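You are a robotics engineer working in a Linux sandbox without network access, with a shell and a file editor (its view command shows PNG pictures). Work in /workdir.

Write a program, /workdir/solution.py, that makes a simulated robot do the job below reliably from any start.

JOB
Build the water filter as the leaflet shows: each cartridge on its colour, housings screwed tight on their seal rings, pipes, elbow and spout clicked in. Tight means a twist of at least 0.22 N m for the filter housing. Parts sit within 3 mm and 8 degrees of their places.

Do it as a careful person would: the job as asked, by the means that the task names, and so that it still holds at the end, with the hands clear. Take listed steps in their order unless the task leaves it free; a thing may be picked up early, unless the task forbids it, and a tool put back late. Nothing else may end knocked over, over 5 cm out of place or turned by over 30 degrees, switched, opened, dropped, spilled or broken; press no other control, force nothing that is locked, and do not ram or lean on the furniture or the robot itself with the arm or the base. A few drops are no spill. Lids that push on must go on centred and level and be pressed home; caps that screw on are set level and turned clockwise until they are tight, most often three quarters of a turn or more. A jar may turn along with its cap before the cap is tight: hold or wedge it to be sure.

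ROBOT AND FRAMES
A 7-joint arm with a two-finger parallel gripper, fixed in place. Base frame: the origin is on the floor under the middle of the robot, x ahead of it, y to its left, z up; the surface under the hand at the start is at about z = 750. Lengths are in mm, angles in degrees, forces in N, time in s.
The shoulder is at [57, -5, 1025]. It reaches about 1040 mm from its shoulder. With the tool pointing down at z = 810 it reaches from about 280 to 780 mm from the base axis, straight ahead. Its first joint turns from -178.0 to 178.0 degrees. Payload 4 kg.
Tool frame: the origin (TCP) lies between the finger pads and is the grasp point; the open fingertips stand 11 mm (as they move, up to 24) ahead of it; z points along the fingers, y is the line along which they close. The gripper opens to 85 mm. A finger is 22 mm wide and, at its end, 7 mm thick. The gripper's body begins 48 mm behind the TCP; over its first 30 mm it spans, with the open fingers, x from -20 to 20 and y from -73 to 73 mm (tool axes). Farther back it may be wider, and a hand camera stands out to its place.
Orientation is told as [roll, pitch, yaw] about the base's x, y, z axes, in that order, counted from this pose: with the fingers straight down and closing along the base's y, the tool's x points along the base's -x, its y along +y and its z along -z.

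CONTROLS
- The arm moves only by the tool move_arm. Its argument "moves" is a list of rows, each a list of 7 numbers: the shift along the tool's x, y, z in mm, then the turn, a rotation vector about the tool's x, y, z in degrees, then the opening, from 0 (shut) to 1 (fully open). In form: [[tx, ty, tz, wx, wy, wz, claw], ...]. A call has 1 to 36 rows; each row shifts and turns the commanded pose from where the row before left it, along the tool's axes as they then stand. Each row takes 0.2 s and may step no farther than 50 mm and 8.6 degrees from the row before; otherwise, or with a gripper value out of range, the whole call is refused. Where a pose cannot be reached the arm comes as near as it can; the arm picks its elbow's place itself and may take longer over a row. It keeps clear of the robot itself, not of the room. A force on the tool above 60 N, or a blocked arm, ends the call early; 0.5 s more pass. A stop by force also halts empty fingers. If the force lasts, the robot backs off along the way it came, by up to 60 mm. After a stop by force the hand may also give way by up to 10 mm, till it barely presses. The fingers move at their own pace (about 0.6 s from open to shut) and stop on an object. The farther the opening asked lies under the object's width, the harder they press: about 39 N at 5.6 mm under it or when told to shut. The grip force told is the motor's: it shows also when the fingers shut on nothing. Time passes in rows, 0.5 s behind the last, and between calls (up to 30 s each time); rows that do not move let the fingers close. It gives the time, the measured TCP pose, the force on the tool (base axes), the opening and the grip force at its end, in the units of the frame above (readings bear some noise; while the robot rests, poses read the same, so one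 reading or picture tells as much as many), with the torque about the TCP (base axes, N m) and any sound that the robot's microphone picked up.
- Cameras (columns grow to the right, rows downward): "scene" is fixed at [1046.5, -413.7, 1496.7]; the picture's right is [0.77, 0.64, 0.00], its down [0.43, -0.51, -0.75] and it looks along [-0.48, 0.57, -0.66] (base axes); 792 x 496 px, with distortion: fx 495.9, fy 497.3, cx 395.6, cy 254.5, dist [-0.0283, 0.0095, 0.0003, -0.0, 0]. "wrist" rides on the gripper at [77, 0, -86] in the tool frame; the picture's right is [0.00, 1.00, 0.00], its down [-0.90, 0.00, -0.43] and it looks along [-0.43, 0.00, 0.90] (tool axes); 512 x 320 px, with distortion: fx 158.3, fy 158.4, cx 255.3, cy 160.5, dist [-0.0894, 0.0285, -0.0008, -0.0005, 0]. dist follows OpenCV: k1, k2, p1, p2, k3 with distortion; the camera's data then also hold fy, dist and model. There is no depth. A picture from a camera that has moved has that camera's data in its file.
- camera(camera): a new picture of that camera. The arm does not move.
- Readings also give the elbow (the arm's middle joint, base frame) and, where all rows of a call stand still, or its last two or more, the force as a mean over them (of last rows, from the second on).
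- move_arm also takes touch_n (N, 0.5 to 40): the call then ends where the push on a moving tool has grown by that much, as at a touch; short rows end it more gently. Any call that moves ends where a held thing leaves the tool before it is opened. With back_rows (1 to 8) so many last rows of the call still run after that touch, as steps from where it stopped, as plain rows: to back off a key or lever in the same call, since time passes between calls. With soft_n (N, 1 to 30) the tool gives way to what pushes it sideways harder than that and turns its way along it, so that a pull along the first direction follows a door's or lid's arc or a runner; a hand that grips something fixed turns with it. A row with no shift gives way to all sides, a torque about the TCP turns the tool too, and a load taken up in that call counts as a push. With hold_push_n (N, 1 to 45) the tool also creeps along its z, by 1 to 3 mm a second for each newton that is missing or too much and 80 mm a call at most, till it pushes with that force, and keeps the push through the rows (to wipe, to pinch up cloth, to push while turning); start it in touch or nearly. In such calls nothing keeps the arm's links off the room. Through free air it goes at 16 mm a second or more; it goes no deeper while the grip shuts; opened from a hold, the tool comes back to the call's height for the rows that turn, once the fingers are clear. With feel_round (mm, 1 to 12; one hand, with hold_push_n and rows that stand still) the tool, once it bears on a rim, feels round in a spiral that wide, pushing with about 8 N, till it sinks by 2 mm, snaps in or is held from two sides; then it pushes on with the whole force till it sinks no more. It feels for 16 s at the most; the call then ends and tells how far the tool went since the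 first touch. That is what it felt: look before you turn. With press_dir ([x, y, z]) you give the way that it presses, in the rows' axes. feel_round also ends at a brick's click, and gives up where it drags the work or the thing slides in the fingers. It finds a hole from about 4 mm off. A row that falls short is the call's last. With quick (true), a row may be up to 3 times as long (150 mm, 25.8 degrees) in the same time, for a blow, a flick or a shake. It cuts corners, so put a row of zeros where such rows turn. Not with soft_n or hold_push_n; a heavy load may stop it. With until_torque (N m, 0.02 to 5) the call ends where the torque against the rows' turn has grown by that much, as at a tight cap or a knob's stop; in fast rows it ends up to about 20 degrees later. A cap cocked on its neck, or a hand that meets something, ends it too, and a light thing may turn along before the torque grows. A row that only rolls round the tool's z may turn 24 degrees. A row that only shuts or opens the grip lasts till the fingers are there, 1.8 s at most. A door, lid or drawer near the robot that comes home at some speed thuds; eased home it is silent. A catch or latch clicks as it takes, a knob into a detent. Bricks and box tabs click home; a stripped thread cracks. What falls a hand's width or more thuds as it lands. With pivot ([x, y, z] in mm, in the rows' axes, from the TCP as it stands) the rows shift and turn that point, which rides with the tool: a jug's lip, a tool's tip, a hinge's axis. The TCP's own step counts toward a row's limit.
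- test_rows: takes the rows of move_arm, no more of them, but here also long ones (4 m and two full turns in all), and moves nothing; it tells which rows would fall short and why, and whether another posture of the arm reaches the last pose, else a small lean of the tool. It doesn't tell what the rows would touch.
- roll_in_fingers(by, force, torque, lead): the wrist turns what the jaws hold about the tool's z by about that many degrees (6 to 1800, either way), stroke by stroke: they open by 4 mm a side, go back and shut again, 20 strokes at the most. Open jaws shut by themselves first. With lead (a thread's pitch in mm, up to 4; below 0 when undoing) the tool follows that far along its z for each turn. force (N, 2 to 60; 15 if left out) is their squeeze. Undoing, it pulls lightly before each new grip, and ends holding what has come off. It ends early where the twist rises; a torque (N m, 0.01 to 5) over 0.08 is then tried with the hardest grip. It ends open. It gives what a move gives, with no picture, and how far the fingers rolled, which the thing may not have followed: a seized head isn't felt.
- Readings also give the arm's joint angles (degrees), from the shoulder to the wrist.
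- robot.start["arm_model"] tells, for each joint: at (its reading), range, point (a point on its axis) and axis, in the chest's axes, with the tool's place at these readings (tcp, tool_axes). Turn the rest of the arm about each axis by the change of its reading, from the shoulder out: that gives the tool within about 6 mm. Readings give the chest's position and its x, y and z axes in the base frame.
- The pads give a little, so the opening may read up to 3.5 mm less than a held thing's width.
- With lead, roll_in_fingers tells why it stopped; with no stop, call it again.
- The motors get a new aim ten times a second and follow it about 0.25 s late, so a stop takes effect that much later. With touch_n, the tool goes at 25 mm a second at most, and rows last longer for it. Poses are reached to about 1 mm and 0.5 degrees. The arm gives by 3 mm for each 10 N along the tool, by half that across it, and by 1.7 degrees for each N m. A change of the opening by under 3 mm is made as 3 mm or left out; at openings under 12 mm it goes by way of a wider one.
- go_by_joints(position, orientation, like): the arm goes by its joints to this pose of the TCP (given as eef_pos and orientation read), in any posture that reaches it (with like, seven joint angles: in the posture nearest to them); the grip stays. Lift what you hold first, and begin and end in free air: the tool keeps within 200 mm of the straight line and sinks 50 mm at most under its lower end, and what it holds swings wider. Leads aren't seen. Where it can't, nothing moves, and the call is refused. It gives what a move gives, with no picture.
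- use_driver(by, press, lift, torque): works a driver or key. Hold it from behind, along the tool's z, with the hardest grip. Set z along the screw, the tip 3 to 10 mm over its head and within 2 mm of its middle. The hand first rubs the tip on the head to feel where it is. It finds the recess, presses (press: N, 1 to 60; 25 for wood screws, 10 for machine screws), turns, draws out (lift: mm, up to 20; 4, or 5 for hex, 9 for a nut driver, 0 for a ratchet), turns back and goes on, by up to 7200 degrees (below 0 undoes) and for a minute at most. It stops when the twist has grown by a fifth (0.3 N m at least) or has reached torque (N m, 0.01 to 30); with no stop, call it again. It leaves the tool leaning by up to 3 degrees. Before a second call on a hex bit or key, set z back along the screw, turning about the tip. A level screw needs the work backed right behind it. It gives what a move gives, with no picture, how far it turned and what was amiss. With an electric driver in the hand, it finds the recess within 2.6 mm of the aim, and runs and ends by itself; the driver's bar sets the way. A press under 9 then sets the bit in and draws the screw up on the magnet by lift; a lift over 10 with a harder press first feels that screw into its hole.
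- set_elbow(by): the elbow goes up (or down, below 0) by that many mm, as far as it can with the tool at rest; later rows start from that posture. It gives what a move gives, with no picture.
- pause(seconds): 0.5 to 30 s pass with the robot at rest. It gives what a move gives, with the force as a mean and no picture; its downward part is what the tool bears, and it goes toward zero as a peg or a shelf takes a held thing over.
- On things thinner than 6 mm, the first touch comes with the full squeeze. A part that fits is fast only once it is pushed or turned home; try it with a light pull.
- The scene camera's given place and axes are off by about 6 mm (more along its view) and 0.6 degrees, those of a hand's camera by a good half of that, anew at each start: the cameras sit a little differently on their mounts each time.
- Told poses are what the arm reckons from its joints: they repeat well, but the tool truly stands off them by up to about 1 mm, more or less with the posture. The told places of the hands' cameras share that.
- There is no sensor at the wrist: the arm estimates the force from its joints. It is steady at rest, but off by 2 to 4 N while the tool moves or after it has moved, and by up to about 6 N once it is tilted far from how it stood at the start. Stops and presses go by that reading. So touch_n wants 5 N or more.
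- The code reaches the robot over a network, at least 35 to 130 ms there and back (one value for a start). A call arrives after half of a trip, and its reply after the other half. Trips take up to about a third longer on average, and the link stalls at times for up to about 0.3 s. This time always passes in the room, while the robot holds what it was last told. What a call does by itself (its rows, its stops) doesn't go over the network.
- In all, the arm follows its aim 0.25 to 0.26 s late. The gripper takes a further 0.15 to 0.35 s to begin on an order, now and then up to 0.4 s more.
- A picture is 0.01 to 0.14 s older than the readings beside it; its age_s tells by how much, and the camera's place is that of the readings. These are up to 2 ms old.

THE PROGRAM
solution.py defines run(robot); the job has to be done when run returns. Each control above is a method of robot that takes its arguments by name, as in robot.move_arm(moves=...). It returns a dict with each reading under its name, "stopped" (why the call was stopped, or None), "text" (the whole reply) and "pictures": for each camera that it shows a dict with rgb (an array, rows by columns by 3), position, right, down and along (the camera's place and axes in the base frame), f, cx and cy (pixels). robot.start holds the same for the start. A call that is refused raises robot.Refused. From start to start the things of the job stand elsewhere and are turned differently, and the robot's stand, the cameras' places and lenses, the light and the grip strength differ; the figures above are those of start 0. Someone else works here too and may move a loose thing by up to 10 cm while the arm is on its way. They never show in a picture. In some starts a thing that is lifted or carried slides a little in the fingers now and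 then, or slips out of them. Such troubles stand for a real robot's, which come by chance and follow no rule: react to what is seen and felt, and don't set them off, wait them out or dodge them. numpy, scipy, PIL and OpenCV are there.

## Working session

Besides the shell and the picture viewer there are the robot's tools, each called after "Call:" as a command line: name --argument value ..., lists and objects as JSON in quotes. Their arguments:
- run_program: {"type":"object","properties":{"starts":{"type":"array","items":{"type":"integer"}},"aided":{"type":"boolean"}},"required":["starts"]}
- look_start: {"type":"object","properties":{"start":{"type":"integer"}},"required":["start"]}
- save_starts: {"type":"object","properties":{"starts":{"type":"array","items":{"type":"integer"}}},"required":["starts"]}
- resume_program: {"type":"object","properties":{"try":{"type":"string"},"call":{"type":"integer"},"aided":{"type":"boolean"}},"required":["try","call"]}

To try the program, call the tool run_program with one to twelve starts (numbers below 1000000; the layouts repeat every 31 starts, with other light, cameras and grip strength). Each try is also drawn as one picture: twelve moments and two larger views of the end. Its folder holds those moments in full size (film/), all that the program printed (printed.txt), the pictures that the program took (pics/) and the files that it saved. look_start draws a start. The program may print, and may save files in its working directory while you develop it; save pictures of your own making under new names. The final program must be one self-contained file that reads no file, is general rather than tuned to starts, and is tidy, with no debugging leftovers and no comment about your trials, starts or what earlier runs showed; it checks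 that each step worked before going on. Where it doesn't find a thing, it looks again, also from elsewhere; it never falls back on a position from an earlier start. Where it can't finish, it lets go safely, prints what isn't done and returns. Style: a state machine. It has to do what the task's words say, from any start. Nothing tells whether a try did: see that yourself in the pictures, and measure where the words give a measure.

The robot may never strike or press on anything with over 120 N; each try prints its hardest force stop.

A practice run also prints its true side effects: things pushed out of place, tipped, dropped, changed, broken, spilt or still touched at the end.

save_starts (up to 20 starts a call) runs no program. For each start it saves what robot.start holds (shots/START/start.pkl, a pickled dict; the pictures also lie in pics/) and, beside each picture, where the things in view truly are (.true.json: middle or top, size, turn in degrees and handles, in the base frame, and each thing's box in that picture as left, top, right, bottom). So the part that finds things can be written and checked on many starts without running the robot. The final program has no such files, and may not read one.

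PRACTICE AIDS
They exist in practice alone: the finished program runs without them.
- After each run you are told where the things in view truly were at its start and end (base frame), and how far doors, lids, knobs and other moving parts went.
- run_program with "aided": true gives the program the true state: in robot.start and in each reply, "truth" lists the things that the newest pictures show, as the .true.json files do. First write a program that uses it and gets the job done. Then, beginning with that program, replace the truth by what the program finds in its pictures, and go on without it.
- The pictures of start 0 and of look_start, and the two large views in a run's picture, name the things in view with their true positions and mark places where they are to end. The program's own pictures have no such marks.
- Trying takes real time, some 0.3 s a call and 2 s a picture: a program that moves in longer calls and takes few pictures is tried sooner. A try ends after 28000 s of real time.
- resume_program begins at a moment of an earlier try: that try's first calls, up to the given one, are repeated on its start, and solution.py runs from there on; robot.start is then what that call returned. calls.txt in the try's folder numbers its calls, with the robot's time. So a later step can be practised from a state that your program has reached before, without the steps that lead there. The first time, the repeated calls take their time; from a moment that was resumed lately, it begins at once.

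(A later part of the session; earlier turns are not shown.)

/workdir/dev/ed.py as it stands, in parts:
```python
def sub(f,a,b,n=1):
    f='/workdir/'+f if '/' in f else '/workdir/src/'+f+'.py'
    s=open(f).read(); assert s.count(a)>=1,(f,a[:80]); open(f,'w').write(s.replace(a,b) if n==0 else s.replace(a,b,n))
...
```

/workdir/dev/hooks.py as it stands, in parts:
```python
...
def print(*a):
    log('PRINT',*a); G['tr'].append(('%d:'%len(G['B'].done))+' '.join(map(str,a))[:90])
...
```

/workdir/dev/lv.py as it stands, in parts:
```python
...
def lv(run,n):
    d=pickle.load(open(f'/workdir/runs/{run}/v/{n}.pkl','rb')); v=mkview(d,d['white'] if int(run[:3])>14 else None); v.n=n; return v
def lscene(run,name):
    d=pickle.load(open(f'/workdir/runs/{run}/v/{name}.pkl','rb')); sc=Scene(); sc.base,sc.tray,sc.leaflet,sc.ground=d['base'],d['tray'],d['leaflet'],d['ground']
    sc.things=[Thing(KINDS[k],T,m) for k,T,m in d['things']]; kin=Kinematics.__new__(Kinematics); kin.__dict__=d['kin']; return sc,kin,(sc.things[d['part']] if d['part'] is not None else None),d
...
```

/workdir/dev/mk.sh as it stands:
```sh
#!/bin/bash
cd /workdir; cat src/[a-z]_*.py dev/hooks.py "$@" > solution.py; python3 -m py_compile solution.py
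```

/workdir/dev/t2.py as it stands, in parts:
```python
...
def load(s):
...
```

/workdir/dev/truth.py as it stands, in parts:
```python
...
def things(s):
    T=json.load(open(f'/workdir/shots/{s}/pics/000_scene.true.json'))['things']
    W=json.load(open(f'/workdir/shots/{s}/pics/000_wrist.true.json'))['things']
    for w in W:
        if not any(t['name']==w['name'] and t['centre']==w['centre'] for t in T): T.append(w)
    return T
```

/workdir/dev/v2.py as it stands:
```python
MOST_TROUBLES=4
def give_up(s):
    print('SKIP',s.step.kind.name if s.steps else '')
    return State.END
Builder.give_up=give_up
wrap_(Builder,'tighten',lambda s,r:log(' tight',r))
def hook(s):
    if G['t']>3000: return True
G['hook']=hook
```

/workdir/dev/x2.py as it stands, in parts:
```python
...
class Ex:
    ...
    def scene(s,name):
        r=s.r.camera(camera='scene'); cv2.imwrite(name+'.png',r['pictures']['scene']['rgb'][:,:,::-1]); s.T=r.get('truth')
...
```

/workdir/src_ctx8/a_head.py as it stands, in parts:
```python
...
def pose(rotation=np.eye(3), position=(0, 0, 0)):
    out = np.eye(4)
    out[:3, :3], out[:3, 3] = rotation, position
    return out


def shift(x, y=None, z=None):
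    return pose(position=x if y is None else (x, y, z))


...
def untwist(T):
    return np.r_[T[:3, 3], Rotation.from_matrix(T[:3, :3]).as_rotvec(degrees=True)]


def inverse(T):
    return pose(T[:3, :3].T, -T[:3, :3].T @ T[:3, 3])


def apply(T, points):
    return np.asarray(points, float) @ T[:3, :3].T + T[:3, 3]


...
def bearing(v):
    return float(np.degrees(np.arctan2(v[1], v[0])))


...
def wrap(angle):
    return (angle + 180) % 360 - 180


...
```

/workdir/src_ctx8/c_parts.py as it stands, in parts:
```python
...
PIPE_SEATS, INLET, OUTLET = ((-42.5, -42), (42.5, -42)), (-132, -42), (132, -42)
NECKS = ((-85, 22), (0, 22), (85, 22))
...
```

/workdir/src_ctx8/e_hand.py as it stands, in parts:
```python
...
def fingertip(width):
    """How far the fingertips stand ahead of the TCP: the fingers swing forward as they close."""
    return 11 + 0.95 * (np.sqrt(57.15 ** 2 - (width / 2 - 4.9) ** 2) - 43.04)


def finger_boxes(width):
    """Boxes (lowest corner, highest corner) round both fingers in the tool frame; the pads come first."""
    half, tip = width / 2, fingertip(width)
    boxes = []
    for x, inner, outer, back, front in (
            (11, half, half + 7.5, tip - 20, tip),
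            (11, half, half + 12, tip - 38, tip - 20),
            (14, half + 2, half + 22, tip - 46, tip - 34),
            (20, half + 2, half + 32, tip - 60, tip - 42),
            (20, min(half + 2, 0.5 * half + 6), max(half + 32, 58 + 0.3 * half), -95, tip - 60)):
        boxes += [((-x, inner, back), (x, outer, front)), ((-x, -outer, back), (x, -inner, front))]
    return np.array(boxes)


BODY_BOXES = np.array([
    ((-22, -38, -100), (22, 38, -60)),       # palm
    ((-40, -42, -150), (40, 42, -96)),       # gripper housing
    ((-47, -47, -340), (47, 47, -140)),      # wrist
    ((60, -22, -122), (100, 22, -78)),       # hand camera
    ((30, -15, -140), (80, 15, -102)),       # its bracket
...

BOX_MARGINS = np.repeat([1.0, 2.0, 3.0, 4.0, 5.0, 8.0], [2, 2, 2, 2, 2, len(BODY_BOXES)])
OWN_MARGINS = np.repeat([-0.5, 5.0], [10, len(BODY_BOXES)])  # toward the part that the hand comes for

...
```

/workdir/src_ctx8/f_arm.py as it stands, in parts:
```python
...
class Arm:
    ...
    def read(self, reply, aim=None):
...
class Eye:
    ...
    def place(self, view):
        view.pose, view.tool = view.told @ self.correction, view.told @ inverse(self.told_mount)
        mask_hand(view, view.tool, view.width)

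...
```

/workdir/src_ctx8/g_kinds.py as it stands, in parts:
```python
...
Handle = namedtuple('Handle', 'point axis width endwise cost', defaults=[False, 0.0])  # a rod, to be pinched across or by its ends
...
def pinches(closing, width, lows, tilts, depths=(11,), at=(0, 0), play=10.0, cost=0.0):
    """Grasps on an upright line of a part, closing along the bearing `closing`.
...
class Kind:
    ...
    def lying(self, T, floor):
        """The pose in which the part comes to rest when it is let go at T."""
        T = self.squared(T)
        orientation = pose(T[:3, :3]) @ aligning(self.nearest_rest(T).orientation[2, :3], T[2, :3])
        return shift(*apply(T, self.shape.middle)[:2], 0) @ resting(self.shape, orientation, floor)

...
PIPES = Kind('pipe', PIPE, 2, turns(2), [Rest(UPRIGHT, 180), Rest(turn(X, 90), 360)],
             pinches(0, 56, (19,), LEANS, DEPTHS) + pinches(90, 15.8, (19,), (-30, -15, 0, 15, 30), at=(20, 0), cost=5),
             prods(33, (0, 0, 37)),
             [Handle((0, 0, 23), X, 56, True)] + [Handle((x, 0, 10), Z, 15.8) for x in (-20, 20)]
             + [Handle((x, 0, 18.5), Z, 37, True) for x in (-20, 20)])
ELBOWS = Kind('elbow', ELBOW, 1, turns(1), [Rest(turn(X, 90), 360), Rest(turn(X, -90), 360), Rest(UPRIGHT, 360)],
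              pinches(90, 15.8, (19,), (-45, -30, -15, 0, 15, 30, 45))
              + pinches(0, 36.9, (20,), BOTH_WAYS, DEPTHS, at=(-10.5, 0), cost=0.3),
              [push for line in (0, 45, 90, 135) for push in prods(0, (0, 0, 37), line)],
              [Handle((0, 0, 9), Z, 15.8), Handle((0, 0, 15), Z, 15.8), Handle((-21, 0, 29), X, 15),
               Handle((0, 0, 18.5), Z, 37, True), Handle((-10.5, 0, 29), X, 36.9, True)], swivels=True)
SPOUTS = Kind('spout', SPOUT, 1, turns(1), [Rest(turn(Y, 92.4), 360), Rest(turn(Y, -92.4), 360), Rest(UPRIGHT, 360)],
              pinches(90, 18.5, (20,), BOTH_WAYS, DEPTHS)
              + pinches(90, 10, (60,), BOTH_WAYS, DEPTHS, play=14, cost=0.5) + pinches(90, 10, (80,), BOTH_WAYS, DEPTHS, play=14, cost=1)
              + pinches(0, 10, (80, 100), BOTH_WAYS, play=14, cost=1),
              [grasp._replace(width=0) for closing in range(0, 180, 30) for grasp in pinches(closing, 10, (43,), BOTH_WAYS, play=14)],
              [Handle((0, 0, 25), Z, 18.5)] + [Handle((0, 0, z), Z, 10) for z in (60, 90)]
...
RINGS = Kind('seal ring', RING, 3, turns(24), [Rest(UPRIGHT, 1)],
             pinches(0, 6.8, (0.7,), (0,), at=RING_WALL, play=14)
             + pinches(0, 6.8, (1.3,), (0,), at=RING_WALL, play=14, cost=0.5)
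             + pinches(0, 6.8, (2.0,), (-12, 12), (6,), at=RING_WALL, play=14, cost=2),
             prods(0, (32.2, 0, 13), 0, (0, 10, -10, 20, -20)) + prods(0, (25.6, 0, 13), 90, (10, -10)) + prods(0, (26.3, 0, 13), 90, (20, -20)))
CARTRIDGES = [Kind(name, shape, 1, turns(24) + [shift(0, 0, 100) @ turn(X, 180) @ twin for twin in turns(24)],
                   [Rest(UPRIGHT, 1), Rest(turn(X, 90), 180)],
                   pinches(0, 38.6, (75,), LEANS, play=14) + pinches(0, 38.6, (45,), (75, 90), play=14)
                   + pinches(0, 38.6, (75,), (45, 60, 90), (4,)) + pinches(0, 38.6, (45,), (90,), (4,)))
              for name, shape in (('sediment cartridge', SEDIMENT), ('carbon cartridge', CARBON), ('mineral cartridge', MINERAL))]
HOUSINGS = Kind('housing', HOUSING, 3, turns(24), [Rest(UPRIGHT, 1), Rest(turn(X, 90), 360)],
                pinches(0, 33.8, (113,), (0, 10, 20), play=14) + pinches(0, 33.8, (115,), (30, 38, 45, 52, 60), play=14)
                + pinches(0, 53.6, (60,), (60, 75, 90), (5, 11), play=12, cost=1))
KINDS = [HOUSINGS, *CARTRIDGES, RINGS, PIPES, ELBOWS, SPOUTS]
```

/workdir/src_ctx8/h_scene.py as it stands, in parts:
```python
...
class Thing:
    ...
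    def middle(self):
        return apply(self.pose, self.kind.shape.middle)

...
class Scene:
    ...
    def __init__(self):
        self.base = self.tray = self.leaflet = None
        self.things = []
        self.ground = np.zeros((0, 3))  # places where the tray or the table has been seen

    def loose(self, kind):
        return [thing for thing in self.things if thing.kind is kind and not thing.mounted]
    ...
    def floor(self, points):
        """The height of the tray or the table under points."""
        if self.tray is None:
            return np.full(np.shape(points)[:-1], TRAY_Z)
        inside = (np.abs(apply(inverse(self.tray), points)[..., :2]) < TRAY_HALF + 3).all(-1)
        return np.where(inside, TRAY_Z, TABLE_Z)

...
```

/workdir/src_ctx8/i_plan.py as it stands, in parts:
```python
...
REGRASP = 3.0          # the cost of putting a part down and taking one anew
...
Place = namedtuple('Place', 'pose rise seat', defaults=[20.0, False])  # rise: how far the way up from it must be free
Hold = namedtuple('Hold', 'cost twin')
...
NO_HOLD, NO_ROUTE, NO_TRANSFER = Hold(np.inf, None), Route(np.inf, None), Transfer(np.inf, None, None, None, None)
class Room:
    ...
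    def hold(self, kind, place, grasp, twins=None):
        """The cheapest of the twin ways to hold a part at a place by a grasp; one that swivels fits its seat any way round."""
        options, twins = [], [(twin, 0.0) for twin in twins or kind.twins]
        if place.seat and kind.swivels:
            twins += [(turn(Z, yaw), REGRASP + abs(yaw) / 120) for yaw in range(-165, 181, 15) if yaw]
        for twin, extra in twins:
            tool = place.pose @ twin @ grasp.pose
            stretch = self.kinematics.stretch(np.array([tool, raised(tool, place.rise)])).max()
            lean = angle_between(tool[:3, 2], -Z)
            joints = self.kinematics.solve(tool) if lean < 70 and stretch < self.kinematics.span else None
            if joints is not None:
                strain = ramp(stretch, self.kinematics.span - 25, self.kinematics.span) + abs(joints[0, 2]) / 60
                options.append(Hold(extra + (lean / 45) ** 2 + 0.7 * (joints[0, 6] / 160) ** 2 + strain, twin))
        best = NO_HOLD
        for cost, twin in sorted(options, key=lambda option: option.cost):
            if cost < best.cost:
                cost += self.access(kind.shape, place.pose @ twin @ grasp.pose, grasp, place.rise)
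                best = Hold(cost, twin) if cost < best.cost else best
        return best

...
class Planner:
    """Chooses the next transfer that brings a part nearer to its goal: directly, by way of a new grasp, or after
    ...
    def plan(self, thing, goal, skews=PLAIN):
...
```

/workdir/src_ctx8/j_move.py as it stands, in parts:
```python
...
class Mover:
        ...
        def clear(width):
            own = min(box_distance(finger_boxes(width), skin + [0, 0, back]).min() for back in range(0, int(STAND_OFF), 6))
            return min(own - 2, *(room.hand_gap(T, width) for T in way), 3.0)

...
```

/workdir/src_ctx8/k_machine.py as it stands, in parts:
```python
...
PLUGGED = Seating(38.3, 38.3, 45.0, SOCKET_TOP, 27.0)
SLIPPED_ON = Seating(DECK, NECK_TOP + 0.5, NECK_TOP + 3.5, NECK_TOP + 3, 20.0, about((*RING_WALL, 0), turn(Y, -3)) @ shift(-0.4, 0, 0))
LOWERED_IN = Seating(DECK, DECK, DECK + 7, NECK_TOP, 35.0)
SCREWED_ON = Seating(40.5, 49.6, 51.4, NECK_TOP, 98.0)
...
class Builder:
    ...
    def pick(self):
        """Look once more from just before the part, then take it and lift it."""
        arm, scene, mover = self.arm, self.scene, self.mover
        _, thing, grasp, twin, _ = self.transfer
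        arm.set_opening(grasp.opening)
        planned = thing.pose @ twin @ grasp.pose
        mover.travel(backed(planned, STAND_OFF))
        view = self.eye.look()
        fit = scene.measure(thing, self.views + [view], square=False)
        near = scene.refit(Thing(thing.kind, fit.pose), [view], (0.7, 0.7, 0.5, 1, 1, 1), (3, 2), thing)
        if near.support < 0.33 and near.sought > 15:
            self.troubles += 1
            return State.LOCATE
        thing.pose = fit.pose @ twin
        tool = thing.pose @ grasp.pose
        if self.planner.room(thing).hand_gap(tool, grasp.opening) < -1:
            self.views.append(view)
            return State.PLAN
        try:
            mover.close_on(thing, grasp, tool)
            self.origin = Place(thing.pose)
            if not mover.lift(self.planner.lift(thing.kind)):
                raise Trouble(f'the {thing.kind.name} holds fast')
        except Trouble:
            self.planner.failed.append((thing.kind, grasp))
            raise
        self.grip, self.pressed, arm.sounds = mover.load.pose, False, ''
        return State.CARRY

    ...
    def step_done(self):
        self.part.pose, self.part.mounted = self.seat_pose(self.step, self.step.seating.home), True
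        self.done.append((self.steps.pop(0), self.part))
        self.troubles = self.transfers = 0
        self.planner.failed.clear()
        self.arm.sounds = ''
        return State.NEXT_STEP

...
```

View /workdir/dev/z.png

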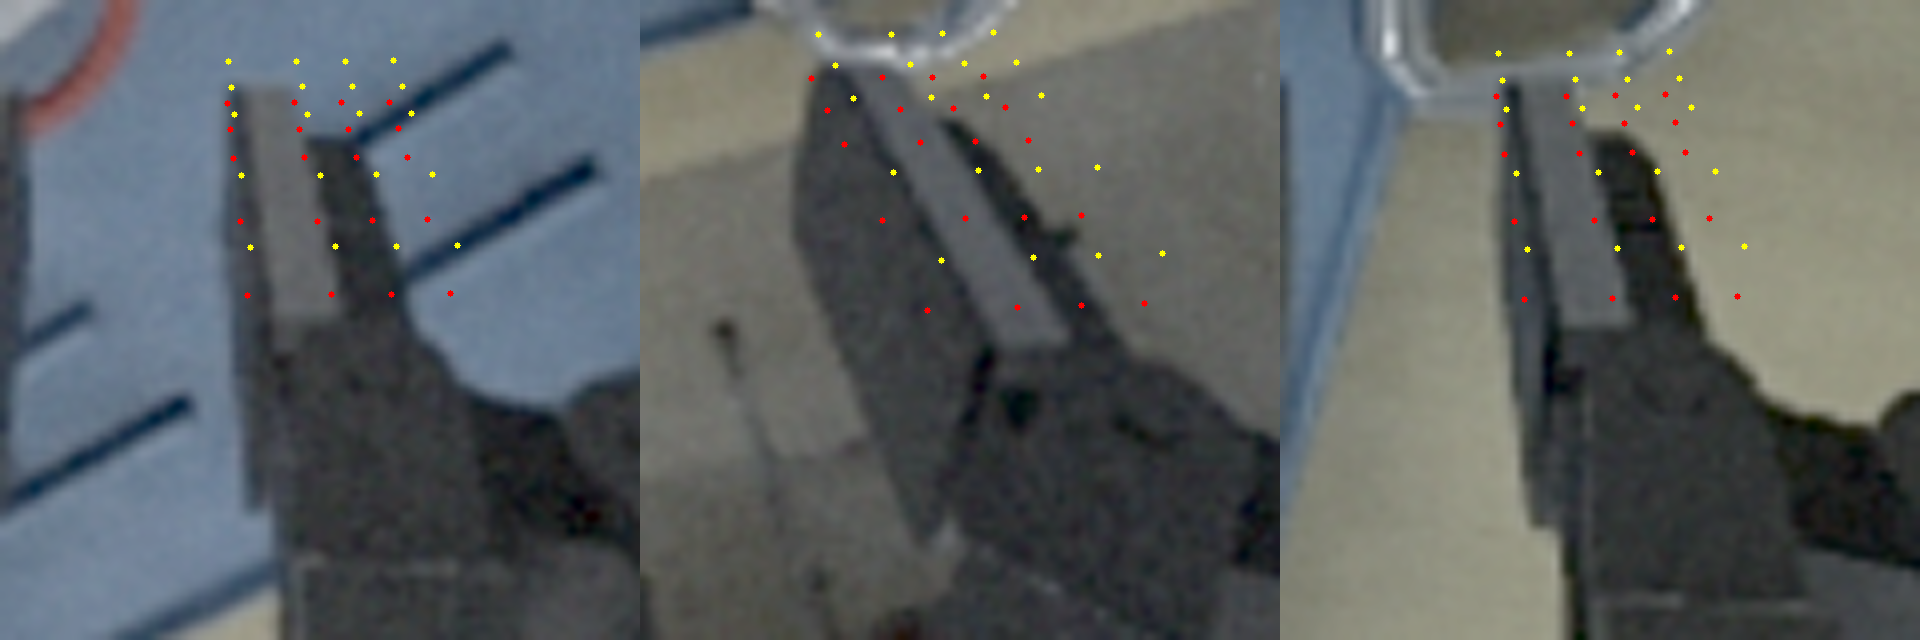

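```bash
cd /workdir; python3 - <<'E'
exec(open('/workdir/dev/ed.py').read())
print(open('/workdir/dev/ed.py').read())
E
python3 - <<'E'
import re
p='/workdir/src/e_hand.py'; s=open(p).read()
s=s.replace("""            (11, half, half + 12, tip - 38, tip - 20),
""","""            (7.5, half + 5, half + 12.5, tip - 20, tip - 4),
            (11, half, half + 13, tip - 38, tip - 20),
""")
s=s.replace("np.repeat([1.0, 2.0, 3.0, 4.0, 5.0, 8.0], [2, 2, 2, 2, 2, len(BODY_BOXES)])","np.repeat([1.0, 2.0, 3.0, 4.0, 5.0, 8.0], [4, 2, 2, 2, 2, len(BODY_BOXES)])")
s=s.replace("[10, len(BODY_BOXES)]","[12, len(BODY_BOXES)]")
open(p,'w').write(s)
E
grep -n "finger_boxes\|hand_boxes" src/*.py | grep -v "^src/e_hand"; (python3 dev/t2.py 1 3 5 6 14 > /tmp/a.txt &  python3 dev/t2.py 16 20 22 24 26 > /tmp/b.txt; wait; cat /tmp/a.txt /tmp/b.txt)
```

```text
def sub(f,a,b,n=1):
    f='/workdir/'+f if '/' in f else '/workdir/src/'+f+'.py'
    s=open(f).read(); assert s.count(a)>=1,(f,a[:80]); open(f,'w').write(s.replace(a,b) if n==0 else s.replace(a,b,n))
def between(f,a,b,new):
    """replace from marker a up to (not including) marker b"""
    f='/workdir/'+f if '/' in f else '/workdir/src/'+f+'.py'
    s=open(f).read(); i=s.index(a); j=s.index(b,i+1) if b else len(s); open(f,'w').write(s[:i]+new+s[j:])

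src/g_kinds.py:53:                if box_distance(finger_boxes(grasp.opening), apply(inverse(grasp.pose), self.shape.skin)).min() > 1.5]
src/i_plan.py:27:        boxes = hand_boxes(width)
src/i_plan.py:42:        points = box_corners(hand_boxes(width)).reshape(-1, 3)
src/i_plan.py:66:        if (box_distance(hand_boxes(grasp.opening), own[own[:, 2] < fingertip(grasp.opening)]) < OWN_MARGINS).any():
src/j_move.py:96:            own = min(box_distance(finger_boxes(width), skin + [0, 0, back]).min() for back in range(0, int(STAND_OFF), 6))
L1 elb-park(10.8 w15 9>9) elb(5.0 w36 59>30) spo-park(20.5 w10 23>23 t8) spo(7.9 w18 32>60) t8:sw-135(w10 l15) t3:sw-111(w14 l19)  t55
L3 pip-park(8.3 w37 15>3 t8) pip(3.6 w56 45>44) elb(10.4 w36 36>59) t10:sw-165(w15 l16) spo(6.6 w18 33>59 t8) t5:sw75(w10 l0)  t71
L5 pip-park(9.0 w56 0>0) pip(4.0 w56 59>30) elb-park(9.6 w37 15>10) elb(4.4 w36 59>30)  t52
L6 elb(9.9 w36 53>44) t13:sw-165(w15 l25) spo-park(9.5 w18 16>12 t12) spo(4.1 w18 62>30 t10)  t68
L14 pip-park(8.4 w37 15>6 t9) pip(3.6 w56 45>44) elb(9.2 w36 51>44) t3:sw149(w36 l14) spo(7.4 w10 27>59 t8) t3:sw29(w10 l0)  t60
L16 pip(6.0 w15 15>15) elb-park(13.4 w15 6>6) elb(7.9 w36 44>44) t0:sw-89(w15 l0) spo-park(15.9 w18 18>18 t16) spo(7.3 w18 47>44) t4:sw75(w10 l0)  t57
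L20 elb-park(14.6 w36 15>15) elb(7.7 w36 59>30) t0:sw-29(w15 l0) spo(7.1 w18 33>59 t11) t6:sw89(w10 l0)  t49
L22 elb-park(13.2 w36 7>0) elb(7.8 w36 45>44) t0:sw-89(w15 l0) sea(2.8 w6 0>0) spo-park(18.7 w10 38>38 t9) spo(7.2 w18 32>59) t4:sw89(w10 l0)  t53
L24 elb-park(13.8 w15 19>19) elb(7.9 w36 44>44) t0:sw-89(w15 l0) spo-park(20.0 w11 48>48) spo(7.3 w18 47>44 t8) t5:sw75(w10 l0)  t53
L26 min-park(4.4 w38 0>0 t10) pip(1.4 w56 30>30) elb-park(10.5 w37 15>12) elb(4.6 w36 59>30) spo-park(13.7 w18 16>16 t19) spo(7.3 w18 47>44 t9) t5:sw89(w10 l0)  t85
```

```bash
cd /workdir; ls /tmp/bad*.pkl; cat > dev/t9.py <<'E'
# replay failed drop poses of t8
exec(open('/workdir/dev/lv.py').read().split("if __name__")[0])
import glob
ALL=lambda order:[(PIPES,a,PLUGGED) for a in PIPE_SEATS]+[(ELBOWS,INLET,PLUGGED)]+[(RINGS,a,SLIPPED_ON) for a in NECKS]+[(k,a,LOWERED_IN) for k,a in zip(order,NECKS)]+[(HOUSINGS,a,SCREWED_ON) for a in NECKS]+[(SPOUTS,OUTLET,PLUGGED)]
CASES=[c for f in sorted(glob.glob('/tmp/bad*.pkl')) for c in pickle.load(open(f,'rb'))]
def case(i):
    run,k,snap,ix=CASES[i]; sc,kin,_,d=lscene(run,'step0')
    for t,(T,m) in zip(sc.things,snap): t.pose,t.mounted=T,m
    kind,at,S=ALL(CARTRIDGES)[k]
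    return sc,kin,sc.things[ix],Place(sc.base@shift(*at,S.release),S.rise,True)
if __name__=='__main__':
  for i in [int(a) for a in sys.argv[2:]] or range(len(CASES)):
    sc,kin,th,goal=case(i); B=inverse(sc.base); o=''; t0=time.time()
    print(i,CASES[i][:2],th.kind.name,'base',apply(B,th.middle).round(),'axis',(B@th.pose)[:3,2].round(2),'r%d'%np.hypot(*th.middle[:2]),'radial in base %d'%wrap(bearing(th.middle)-bearing(sc.base[:3,0])),end=' ')
    if sys.argv[1]=='p':
        P=Planner(sc,kin)
        for n in range(6):
            tr=P.plan(th,goal)
            if tr is NO_TRANSFER: o+='NONE'; break
            o+='%s%s(w%d %.1f) ' %(tr.thing.kind.name[:2],'!' if tr.place.seat else '',tr.grasp.width,tr.cost)
            if tr.place.seat: break
            tr.thing.pose=tr.thing.kind.lying(tr.place.pose,sc.floor(apply(tr.place.pose,tr.thing.kind.shape.middle)))
    print(o,'t%.0f'%(time.time()-t0),flush=True)
E
python3 dev/t9.py n
```

```text
/tmp/bad1.pkl
0 (np.str_('016_start32'), np.int64(3)) seal ring base [-39.  65.   5.] axis [ 0.   -0.01  1.  ] r697 radial in base -108  t0
1 (np.str_('016_start32'), np.int64(11)) housing base [  86. -133.   24.] axis [-0.95 -0.32 -0.  ] r864 radial in base -96  t0
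2 (np.str_('016_start39'), np.int64(9)) housing base [ 69. -98.  27.] axis [1.   0.08 0.  ] r643 radial in base 61  t0
3 (np.str_('015_start53'), np.int64(3)) seal ring base [-21. -51.   3.] axis [ 0.   -0.01  1.  ] r682 radial in base 75  t0
4 (np.str_('017_start115'), np.int64(10)) housing base [309. -79.  30.] axis [0.47 0.88 0.  ] r806 radial in base 51  t0
5 (np.str_('017_start109'), np.int64(11)) housing base [194.  53.  29.] axis [-0.18  0.98  0.  ] r835 radial in base 58  t0
```

```bash
cd /workdir; python3 - <<'E'
exec(open('/workdir/dev/ed.py').read())
sub('g_kinds',"""                + pinches(0, 53.6, (60,), (60, 75, 90), (5, 11), play=12, cost=1))""","""                + pinches(0, 53.6, (60,), (60, 75, 90), (5, 11), play=12, cost=1)
                + pinches(0, 53.6, (25, 50, 75), (45, 60, 90, 120, 135), (3.5,), play=8, cost=2)
                + pinches(0, 33.8, (108,), (60, 75, 90), (4,), play=8, cost=3))""")
E
python3 - <<'E'
exec(open('/workdir/dev/lv.py').read().split("if __name__")[0])
for g in HOUSINGS.grasps[16:]: 
    tip=apply(g.pose,(0,0,fingertip(g.width)))
    if g.pose[0,1]>0: print(g.width,tip.round(1),g.pose[:3,2].round(2),g.cost)
E
```

```text
53.6 [-0.  -0.5 59.1] [ 0.    0.87 -0.5 ] 2.0
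53.6 [ 0.   5.5 69.5] [ 0.    0.87 -0.5 ] 1.0
53.6 [ 0.   2.2 68. ] [ 0.    0.97 -0.26] 2.0
53.6 [ 0.   8.2 69.2] [ 0.    0.97 -0.26] 1.0
53.6 [ 0.  5. 71.] [ 0.  1. -0.] 2.0
53.6 [ 0. 11. 71.] [ 0.  1. -0.] 1.0
53.6 [-0.  -4.3 20.7] [ 0.    0.71 -0.71] 3.375
53.6 [-0.  -2.  21.5] [ 0.    0.87 -0.5 ] 3.375
53.6 [ 0.   3.5 36. ] [ 0.  1. -0.] 3.375
53.6 [ 0.   9.  42.9] [0.   0.87 0.5 ] 3.375
53.6 [ 0.   8.5 49. ] [0.   0.71 0.71] 3.375
53.6 [-0.  -4.3 45.7] [ 0.    0.71 -0.71] 3.375
53.6 [-0.  -2.  46.5] [ 0.    0.87 -0.5 ] 3.375
53.6 [ 0.   3.5 61. ] [ 0.  1. -0.] 3.375
53.6 [ 0.   9.  67.9] [0.   0.87 0.5 ] 3.375
53.6 [ 0.   8.5 74. ] [0.   0.71 0.71] 3.375
53.6 [-0.  -4.3 70.7] [ 0.    0.71 -0.71] 3.375
53.6 [-0.  -2.  71.5] [ 0.    0.87 -0.5 ] 3.375
53.6 [ 0.   3.5 86. ] [ 0.  1. -0.] 3.375
53.6 [ 0.   9.  92.9] [0.   0.87 0.5 ] 3.375
53.6 [ 0.   8.5 99. ] [0.   0.71 0.71] 3.375
33.8 [  0.   4. 119.] [ 0.  1. -0.] 4.25
```

```bash
cd /workdir; python3 - <<'E'
exec(open('/workdir/dev/ed.py').read())
sub('g_kinds',"""(5, 11), play=12, cost=1)
                + pinches(0, 53.6, (25, 50, 75), (45, 60, 90, 120, 135), (3.5,), play=8, cost=2)
                + pinches(0, 33.8, (108,), (60, 75, 90), (4,), play=8, cost=3))""","""(5, 11), play=12, cost=1),
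                handles=[Handle((0, 0, 30), Z, 53.6, cost=1), Handle((0, 0, 75), Z, 53.6), Handle((0, 0, 117), Z, 33.8, cost=2)])""")
E
python3 dev/t9.py p 1 2 > /tmp/a.txt & python3 dev/t9.py p 4 5 > /tmp/b.txt; wait; cat /tmp/a.txt /tmp/b.txt
```

```text
1 (np.str_('016_start32'), np.int64(11)) housing base [  86. -133.   24.] axis [-0.95 -0.32 -0.  ] r864 radial in base -96 ho(w33 11.0) ho!(w33 2.1)  t16
2 (np.str_('016_start39'), np.int64(9)) housing base [ 69. -98.  27.] axis [1.   0.08 0.  ] r643 radial in base 61 ho(w53 9.6) ho!(w33 2.4)  t9
4 (np.str_('017_start115'), np.int64(10)) housing base [309. -79.  30.] axis [0.47 0.88 0.  ] r806 radial in base 51 ho(w53 8.6) ho!(w33 2.2)  t6
5 (np.str_('017_start109'), np.int64(11)) housing base [194.  53.  29.] axis [-0.18  0.98  0.  ] r835 radial in base 58 ho(w53 9.3) ho!(w33 2.3)  t5
```

```bash
cd /workdir; python3 - <<'E'
exec(open('/workdir/dev/ed.py').read())
sub('h_scene',"""        self.ground = np.zeros((0, 3))  # places where the tray or the table has been seen
""","""        self.ground = np.zeros((0, 3))  # places where the tray or the table has been seen
        self.snags = []  # poses at which the hand failed to get hold of a part
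""")
sub('i_plan',"""                options.append(Hold(extra + (lean""","""                strain += REGRASP * sum(np.linalg.norm(untwist(inverse(snag) @ tool)) < 25 for snag in self.scene.snags)
                options.append(Hold(extra + (lean""")
sub('k_machine',"""            self.planner.failed.append((thing.kind, grasp))
""","""            self.planner.failed.append((thing.kind, grasp))
            scene.snags.append(tool)
""")
sub('k_machine',"""        self.planner.failed.clear()
""","""        self.planner.failed, self.scene.snags = [], []
""")
E
python3 dev/t2.py 5 & dev/mk.sh dev/v2.py; wait
```

```text
L5 pip-park(9.0 w56 0>0) pip(4.0 w56 59>30) elb-park(9.6 w37 15>10) elb(4.4 w36 59>30)  t56
```

Call:
run_program --starts '[129,148,124,138]'

```text
start 129: the program ran to its end; ended at 1304 s after 921 calls; force stops 0; side effects: none; picture: runs/022_start129/film.png
truly, at the start (base frame, mm): filter base middle [482.0, 334.0, 781.0], turned -45.0 degrees; seal ring middle [310.0, 297.0, 766.0], turned -45.0 degrees; sediment cartridge middle [260.0, 400.0, 805.0], turned -43.0 degrees; seal ring middle [377.0, 230.0, 766.0], turned -45.0 degrees; carbon cartridge middle [212.0, 554.0, 805.0], turned 153.0 degrees; seal ring middle [444.0, 163.0, 766.0], turned -45.0 degrees; mineral cartridge middle [169.0, 456.0, 805.0], turned -131.0 degrees; filter housing middle [712.0, 192.0, 818.0], turned 130.0 degrees; filter housing middle [587.0, 45.0, 818.0], turned 159.0 degrees; filter housing middle [509.0, 99.0, 818.0], turned 128.0 degrees; link pipe middle [362.0, 532.0, 775.0], turned -45.0 degrees; link pipe middle [186.0, 272.0, 758.0], turned 112.0 degrees; inlet elbow middle [304.0, 632.0, 765.0], turned -41.0 degrees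; filter spout middle [740.0, 133.0, 828.0], turned -45.0 degrees
truly, at the end (base frame, mm): filter base middle [481.0, 335.0, 781.0], turned -45.0 degrees; seal ring middle [556.0, 291.0, 793.0], turned -42.0 degrees; sediment cartridge middle [436.0, 411.0, 841.0], turned -57.0 degrees; seal ring middle [496.0, 351.0, 793.0], turned -52.0 degrees; carbon cartridge middle [496.0, 351.0, 841.0], turned 124.0 degrees; seal ring middle [437.0, 410.0, 793.0], turned -12.0 degrees; mineral cartridge middle [556.0, 291.0, 841.0], turned -179.0 degrees; filter housing middle [557.0, 291.0, 859.0], turned 133.0 degrees; filter housing middle [436.0, 411.0, 859.0], turned -173.0 degrees; filter housing middle [496.0, 351.0, 859.0], turned 148.0 degrees; link pipe middle [421.0, 336.0, 811.0], turned -45.0 degrees; link pipe middle [481.0, 275.0, 811.0], turned 135.0 degrees; inlet elbow middle [351.0, 406.0, 812.0], turned -49.0 degrees; filter spout middle [528.0, 195.0, 864.0], turned -45.0 degrees; filter kit tray middle [439.0, 292.0, 770.0], turned -45.0 degrees; filter leaflet middle [606.0, 544.0, 883.0], turned -50.0 degrees
done 13 t=1304 real=1532 9:PICK: the housing slipped out of the fingers | 13:The water filter is built.

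start 148: the program ran to its end; ended at 1479 s after 1015 calls; force stops 0; side effects: none; picture: runs/022_start148/film.png
truly, at the start (base frame, mm): filter base middle [656.0, 281.0, 781.0], turned -45.0 degrees; seal ring middle [484.0, 244.0, 766.0], turned -45.0 degrees; sediment cartridge middle [326.0, 375.0, 805.0], turned -43.0 degrees; seal ring middle [551.0, 177.0, 766.0], turned -45.0 degrees; carbon cartridge middle [387.0, 480.0, 805.0], turned -128.0 degrees; seal ring middle [618.0, 109.0, 766.0], turned -45.0 degrees; mineral cartridge middle [439.0, 393.0, 805.0], turned -160.0 degrees; filter housing middle [859.0, 160.0, 818.0], turned 118.0 degrees; filter housing middle [692.0, -20.0, 818.0], turned -157.0 degrees; filter housing middle [747.0, 63.0, 818.0], turned -142.0 degrees; link pipe middle [496.0, 460.0, 773.0], turned 120.0 degrees; link pipe middle [500.0, 580.0, 771.0], turned 9.0 degrees; inlet elbow middle [305.0, 465.0, 763.0], turned -144.0 degrees; filter spout middle [973.0, 36.0, 765.0], turned 119.0 degrees; filter kit tray middle [613.0, 239.0, 770.0], turned -45.0 degrees
truly, at the end (base frame, mm): filter base middle [656.0, 280.0, 781.0], turned -45.0 degrees; sediment cartridge middle [613.0, 356.0, 841.0], turned -70.0 degrees; seal ring middle [671.0, 295.0, 793.0], turned -64.0 degrees; carbon cartridge middle [672.0, 295.0, 841.0], turned -162.0 degrees; seal ring middle [612.0, 356.0, 793.0], turned -75.0 degrees; mineral cartridge middle [732.0, 235.0, 841.0], turned 163.0 degrees; filter housing middle [731.0, 235.0, 859.0], turned 119.0 degrees; filter housing middle [612.0, 356.0, 859.0], turned -124.0 degrees; filter housing middle [672.0, 295.0, 859.0], turned -134.0 degrees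; link pipe middle [596.0, 280.0, 811.0], turned 135.0 degrees; link pipe middle [656.0, 220.0, 812.0], turned -45.0 degrees; inlet elbow middle [526.0, 352.0, 812.0], turned -46.0 degrees; filter spout middle [702.0, 140.0, 865.0], turned -46.0 degrees; filter kit tray middle [614.0, 238.0, 770.0], turned -45.0 degrees; filter leaflet middle [808.0, 490.0, 883.0], turned -57.0 degrees
done 13 t=1478 real=1776 11:SCREW: a move ended early: out of reach | 13:The water filter is built.

start 124: the program ran to its end; ended at 1396 s after 918 calls; force stops 0; side effects: none; picture: runs/022_start124/film.png
truly, at the start (base frame, mm): filter base middle [637.0, 296.0, 781.0], turned -46.0 degrees; seal ring middle [465.0, 260.0, 766.0], turned -46.0 degrees; sediment cartridge middle [415.0, 374.0, 805.0], turned 34.0 degrees; seal ring middle [531.0, 193.0, 766.0], turned -46.0 degrees; carbon cartridge middle [383.0, 532.0, 805.0], turned -155.0 degrees; seal ring middle [598.0, 125.0, 766.0], turned -46.0 degrees; mineral cartridge middle [295.0, 381.0, 805.0], turned 29.0 degrees; filter housing middle [865.0, 148.0, 818.0], turned 127.0 degrees; filter housing middle [756.0, 102.0, 818.0], turned 76.0 degrees; filter housing middle [718.0, -25.0, 818.0], turned -10.0 degrees; link pipe middle [536.0, 577.0, 769.0], turned -122.0 degrees; link pipe middle [426.0, 306.0, 773.0], turned -122.0 degrees; inlet elbow middle [375.0, 466.0, 763.0], turned 71.0 degrees; filter spout middle [919.0, 46.0, 761.0], turned -122.0 degrees; filter kit tray middle [594.0, 254.0, 770.0], turned -46.0 degrees
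truly, at the end (base frame, mm): filter base middle [636.0, 296.0, 781.0], turned -46.0 degrees; seal ring middle [593.0, 372.0, 793.0], turned -52.0 degrees; sediment cartridge middle [592.0, 372.0, 841.0], turned 20.0 degrees; seal ring middle [711.0, 250.0, 793.0], turned -117.0 degrees; carbon cartridge middle [652.0, 311.0, 841.0], turned 172.0 degrees; seal ring middle [652.0, 312.0, 793.0], turned -59.0 degrees; mineral cartridge middle [711.0, 250.0, 841.0], turned 3.0 degrees; filter housing middle [711.0, 250.0, 859.0], turned 125.0 degrees; filter housing middle [652.0, 311.0, 859.0], turned 95.0 degrees; filter housing middle [592.0, 372.0, 859.0], turned 20.0 degrees; link pipe middle [635.0, 236.0, 812.0], turned 134.0 degrees; link pipe middle [576.0, 297.0, 812.0], turned -46.0 degrees; inlet elbow middle [506.0, 369.0, 812.0], turned -45.0 degrees; filter spout middle [680.0, 156.0, 865.0], turned -47.0 degrees; filter kit tray middle [594.0, 254.0, 770.0], turned -46.0 degrees; filter leaflet middle [821.0, 488.0, 883.0], turned -39.0 degrees
done 13 t=1396 real=1618 13:The water filter is built.

start 138: the program ran to its end; ended at 1548 s after 1027 calls; force stops 0; side effects: none; picture: runs/022_start138/film.png
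truly, at the start (base frame, mm): filter base middle [568.0, 370.0, 781.0], turned -45.0 degrees; seal ring middle [396.0, 332.0, 766.0], turned -45.0 degrees; sediment cartridge middle [334.0, 559.0, 805.0], turned -149.0 degrees; seal ring middle [463.0, 265.0, 766.0], turned -45.0 degrees; carbon cartridge middle [285.0, 518.0, 805.0], turned -75.0 degrees; seal ring middle [530.0, 198.0, 766.0], turned -45.0 degrees; mineral cartridge middle [243.0, 476.0, 805.0], turned -45.0 degrees; filter housing middle [781.0, 206.0, 818.0], turned -46.0 degrees; filter housing middle [692.0, 146.0, 818.0], turned -33.0 degrees; filter housing middle [615.0, 58.0, 818.0], turned 73.0 degrees; link pipe middle [424.0, 602.0, 773.0], turned -148.0 degrees; link pipe middle [290.0, 346.0, 767.0], turned 12.0 degrees; inlet elbow middle [126.0, 537.0, 758.0], turned -99.0 degrees; filter spout middle [844.0, 151.0, 764.0], turned -87.0 degrees; filter kit tray middle [525.0, 327.0, 770.0], turned -45.0 degrees
truly, at the end (base frame, mm): filter base middle [568.0, 370.0, 781.0], turned -45.0 degrees; seal ring middle [643.0, 326.0, 793.0], turned -69.0 degrees; sediment cartridge middle [524.0, 447.0, 841.0], turned -164.0 degrees; seal ring middle [583.0, 385.0, 793.0], turned -72.0 degrees; carbon cartridge middle [585.0, 386.0, 841.0], turned -112.0 degrees; seal ring middle [524.0, 446.0, 793.0], turned -30.0 degrees; mineral cartridge middle [644.0, 327.0, 841.0], turned -89.0 degrees; filter housing middle [644.0, 326.0, 859.0], turned -32.0 degrees; filter housing middle [584.0, 386.0, 859.0], turned -30.0 degrees; filter housing middle [524.0, 446.0, 859.0], turned 105.0 degrees; link pipe middle [508.0, 371.0, 812.0], turned 135.0 degrees; link pipe middle [568.0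, 311.0, 811.0], turned -45.0 degrees; inlet elbow middle [438.0, 442.0, 811.0], turned -46.0 degrees; filter spout middle [614.0, 231.0, 864.0], turned -46.0 degrees; filter kit tray middle [525.0, 328.0, 770.0], turned -45.0 degrees; filter leaflet middle [764.0, 534.0, 883.0], turned -49.0 degrees
done 13 t=1547 real=1780 13:The water filter is built.
```

View /workdir/runs/022_start129/film.png

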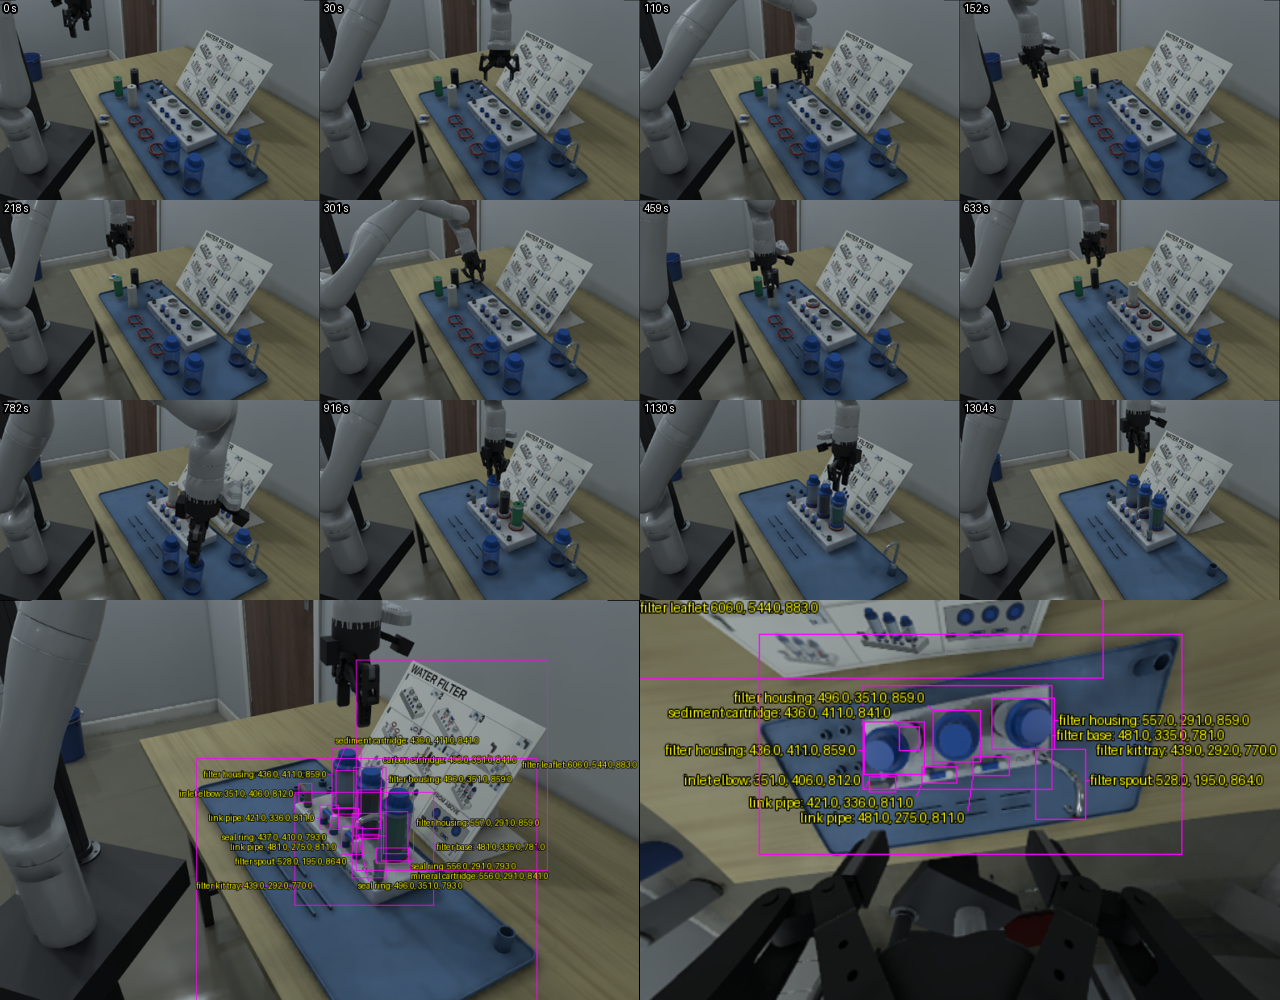

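```bash
cd /workdir; . dev/f.sh; cat dev/f.sh; g 022_start148 "SCREW|PRINT|tight|atseat" 200 150 | tail -22; g 022_start129 "^[0-9|]* [A-Z_]* 2 |atseat" 200 150 | head -30
```

```text
f () 
{ 
    awk -F'|' -v a=$2 -v b=$3 '$1>=a && $1<=b' runs/$1/log.txt | grep -v "view\|paus" | sed -e 's/stopped in row/STOP/' -e "s/{'touch_n': \([0-9]*\)}/t\1/" -e 's/   *\. / /' -e 's/; the commanded pose.*//' -e 's/the force on the tool changed by as much as was asked/touch/' -e 's/^\([0-9]*\)|[0-9]*/\1/' | cut -c1-${4:-130}
}
g(){ grep -v "   \. " /workdir/runs/$1/log.txt | awk -v a="$2" '$0~a{p=1} p' | awk '/view/{v=$3; next} {print "v" v, $0}' | grep -v "measure.*0.00/0\|search\| near\| base 0" | sed 's/ real [0-9]*//' | cut -c1-${4:-130} | head -${3:-60}; }
v127 756|1050 CARRY 11 housing
v128 758|1051  inhand 0.93/42    [-0.3 -0.0 -0.4 0.3 -1.4 0.6]
v128 760|1055 SEAT 11 housing
v129 762|1056  inhand 0.96/42    [-0.5 -0.0 0.7 0.1 0.3 0.1]
v130 766|1062  inhand 1.00/42    [-0.4 0.0 0.6 -0.1 0.2 -0.2]
v131 769|1064  inhand 1.00/42    [-0.4 -0.0 0.6 -0.1 0.2 -0.2]
v132 783|1084  inhand 1.00/40    [-0.6 -0.1 0.4 0.3 -0.4 0.5]
v132 795|1104 CHECK 11 housing
v134 800|1109  atseat 0.84/147 [0.1 0.0 9.5 0.5 -0.3 -0.0]
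v134 800|1109 SCREW 11 housing
v134 832|1197 PRINT SCREW: a move ended early: out of reach
v134 832|1197 RECOVER 11 housing
v134 833|1198 SURVEY 11 housing
v144 864|1229  atseat 0.87/186 [-0.0 0.1 1.7 0.5 0.1 0.0]
v144 864|1229 NEXT_STEP 11 housing
v144 864|1229 CHECK 11 housing
v146 870|1237  atseat 0.74/177 [-0.0 0.2 2.5 0.6 -0.0 0.0]
v146 870|1237 SCREW 11 housing
v146 887|1266  tight True
v148 894|1274  atseat 0.82/160 [-0.2 0.1 0.8 0.6 0.1 0.0]
v148 894|1274 NEXT_STEP 12 spout
v148 894|1274 LOCATE 12 spout
v 94|148  atseat 0.86/177 [-0.0 -0.0 0.8 0.1 -0.3 0.1]
v 94|148 NEXT_STEP 1 pipe
v 94|148 LOCATE 1 pipe
v26 101|156  measure pipe 0.90/200 moved [0.6 -0.4 -3.3] at [184.4 271.7 757.7] up [0.0, 1.0, 0.0]
v26 101|156 PLAN 1 pipe
v26 101|156  plan pipe park cost 9.0 w56 gc1.1 lean 0>0 r 318>625
v26 101|156 PICK 1 pipe
v27 106|173  measure pipe 0.91/347 moved [0.7 -0.2 0.5] at [185.1 271.5 758.2] up [0.0, 1.0, 0.07]
v27 111|179 CARRY 1 pipe
v28 113|180  inhand 0.94/133    [-0.6 0.4 -0.5 0.1 -0.7 0.0]
v28 116|192 SET_DOWN 1 pipe
v29 118|193  inhand 0.84/133    [-0.8 -0.0 -2.5 6.3 1.4 -0.8]
v29 127|204 LOCATE 1 pipe
v31 135|214  measure pipe 0.94/195 moved [-1.8 -1.0 0.1] at [64.8 622.3 757.7] up [0.0, 1.0, 0.0]
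v31 135|214 PLAN 1 pipe
v31 135|214  plan pipe seat yaw -180 cost 3.9 w56 gc1.1 lean 59>30 r 624>567
v31 135|214 PICK 1 pipe
v32 140|229  measure pipe 0.89/336 moved [-0.5 0.5 -0.0] at [64.3 622.8 757.6] up [-0.0, 1.0, 0.0]
v32 145|235 CARRY 1 pipe
v33 147|236  inhand 0.83/151    [1.5 0.3 0.5 -0.3 -2.1 0.1]
v33 150|247 SEAT 1 pipe
v34 152|248  inhand 0.80/156    [0.0 -0.1 -0.4 -0.3 1.2 -0.5]
v35 155|251  inhand 0.76/154 loose 0.78   [0.0 -0.1 -0.4 -0.3 1.2 -0.5]
v35 167|266 CHECK 1 pipe
v37 173|271  atseat 0.89/188 [0.0 -0.0 0.3 -0.2 -0.1 0.2]
v37 173|271 NEXT_STEP 2 elbow
v37 173|271 LOCATE 2 elbow
v39 180|280  measure elbow 0.86/137 moved [-1.0 0.2 -0.2] at [303.2 631.4 765.0] up [0.03, 0.98, -0.18]
v39 180|280 PLAN 2 elbow
v39 180|280  plan elbow park cost 10.9 w37 gc1.9 lean 18>13 r 694>618
```

```bash
cd /workdir; . dev/f.sh; for s in 129 148 124 138; do echo $s; grep -A12 -E "CHECK 2 |SWIVEL 2 |INSPECT" runs/022_start$s/log.txt | grep -E "atseat|CHECK|SWIV|INSP" | cut -c1-90 | tr '\n' ';'; echo; done;  f 022_start148 824 833 170
```

```text
129
251|389 CHECK 2 elbow real 420;257|395  atseat 0.93/138 [-0.1 -0.0 0.4 0.9 0.1 -2.5];907|1287 INSPECT 13  real 1516;914|1296  atseat 0.96/102 [0.1 0.1 0.7 0.1 -0.0 -3.7];
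148
224|327 CHECK 2 elbow real 361;230|334  atseat 0.94/142 [0.0 0.1 0.9 -0.6 -0.3 -89.2];230|334 SWIVEL 2 elbow real 370;240|350 CHECK 2 elbow real 386;246|357  atseat 0.95/124 [0.1 0.1 0.7 -1.2 -0.7 -1.1];1001|1460 INSPECT 13  real 1762;1008|1469  atseat 0.89/100 [0.0 0.1 0.4 -0.4 -0.2 -0.5];
124
249|370 CHECK 2 elbow real 417;255|377  atseat 0.83/144 [0.2 0.1 0.3 0.6 0.1 57.7];255|377 SWIVEL 2 elbow real 424;265|395 CHECK 2 elbow real 443;271|401  atseat 0.94/98 [0.0 0.0 0.3 -0.2 -0.2 0.6];904|1376 INSPECT 13  real 1598;911|1385  atseat 0.92/99 [0.2 0.0 0.4 0.3 -0.2 1.2];
138
283|449 CHECK 2 elbow real 487;289|457  atseat 0.85/149 [0.3 0.1 0.7 -2.2 1.2 -90.1];289|457 SWIVEL 2 elbow real 496;299|474 CHECK 2 elbow real 517;305|481  atseat 0.96/126 [0.3 0.1 1.0 -1.2 0.2 -1.2];1013|1529 INSPECT 13  real 1766;1020|1539  atseat 0.95/107 [0.2 0.0 0.6 0.0 0.0 0.2];
824 move 19 {'quick': False} p [726.2 227.6 933.6] F [-0.3 -0.4 -0.9] Mz 0.05 w 46.5   
825 move 1  p [730.8 227.1 935.7] F [3.1 0.1 0.9] Mz -0.14 w 34.6   
826 move 18 {'until_torque': 0.4, 'quick': False} p [725.0 241.4 934.5] F [3.3 2.8 1.0] Mz 0.31 w 34.6   
827 move 1  p [725.3 241.8 934.1] F [-3.2 -0.9 0.5] Mz 0.12 w 45.8   
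828 move 19 {'quick': False} p [725.8 227.3 932.5] F [-1.5 -1.1 0.1] Mz 0.09 w 45.8   
829 move 1  p [729.8 226.2 933.7] F [3.2 -0.2 0.8] Mz 0.00 w 33.6   
830 move 18 {'until_torque': 0.4, 'quick': False} p [724.0 241.4 933.1] F [4.3 3.2 -0.2] Mz 0.15 w 33.9   
831 move 1  p [724.8 242.2 932.4] F [-1.9 -1.0 -0.3] Mz 0.09 w 46.5   
832 move 19 {'quick': False} p [724.5 226.9 930.7] F [-2.9 0.0 1.8] Mz -0.10 w 46.5   
832 PRINT SCREW: a move ended early: out of reach
832 RECOVER 11 housing real 1451
833 move 3  p [723.9 220.9 955.6] F [-2.8 -1.1 -1.2] Mz -0.06 w 46.5   
833 SURVEY 11 housing real 1452
```

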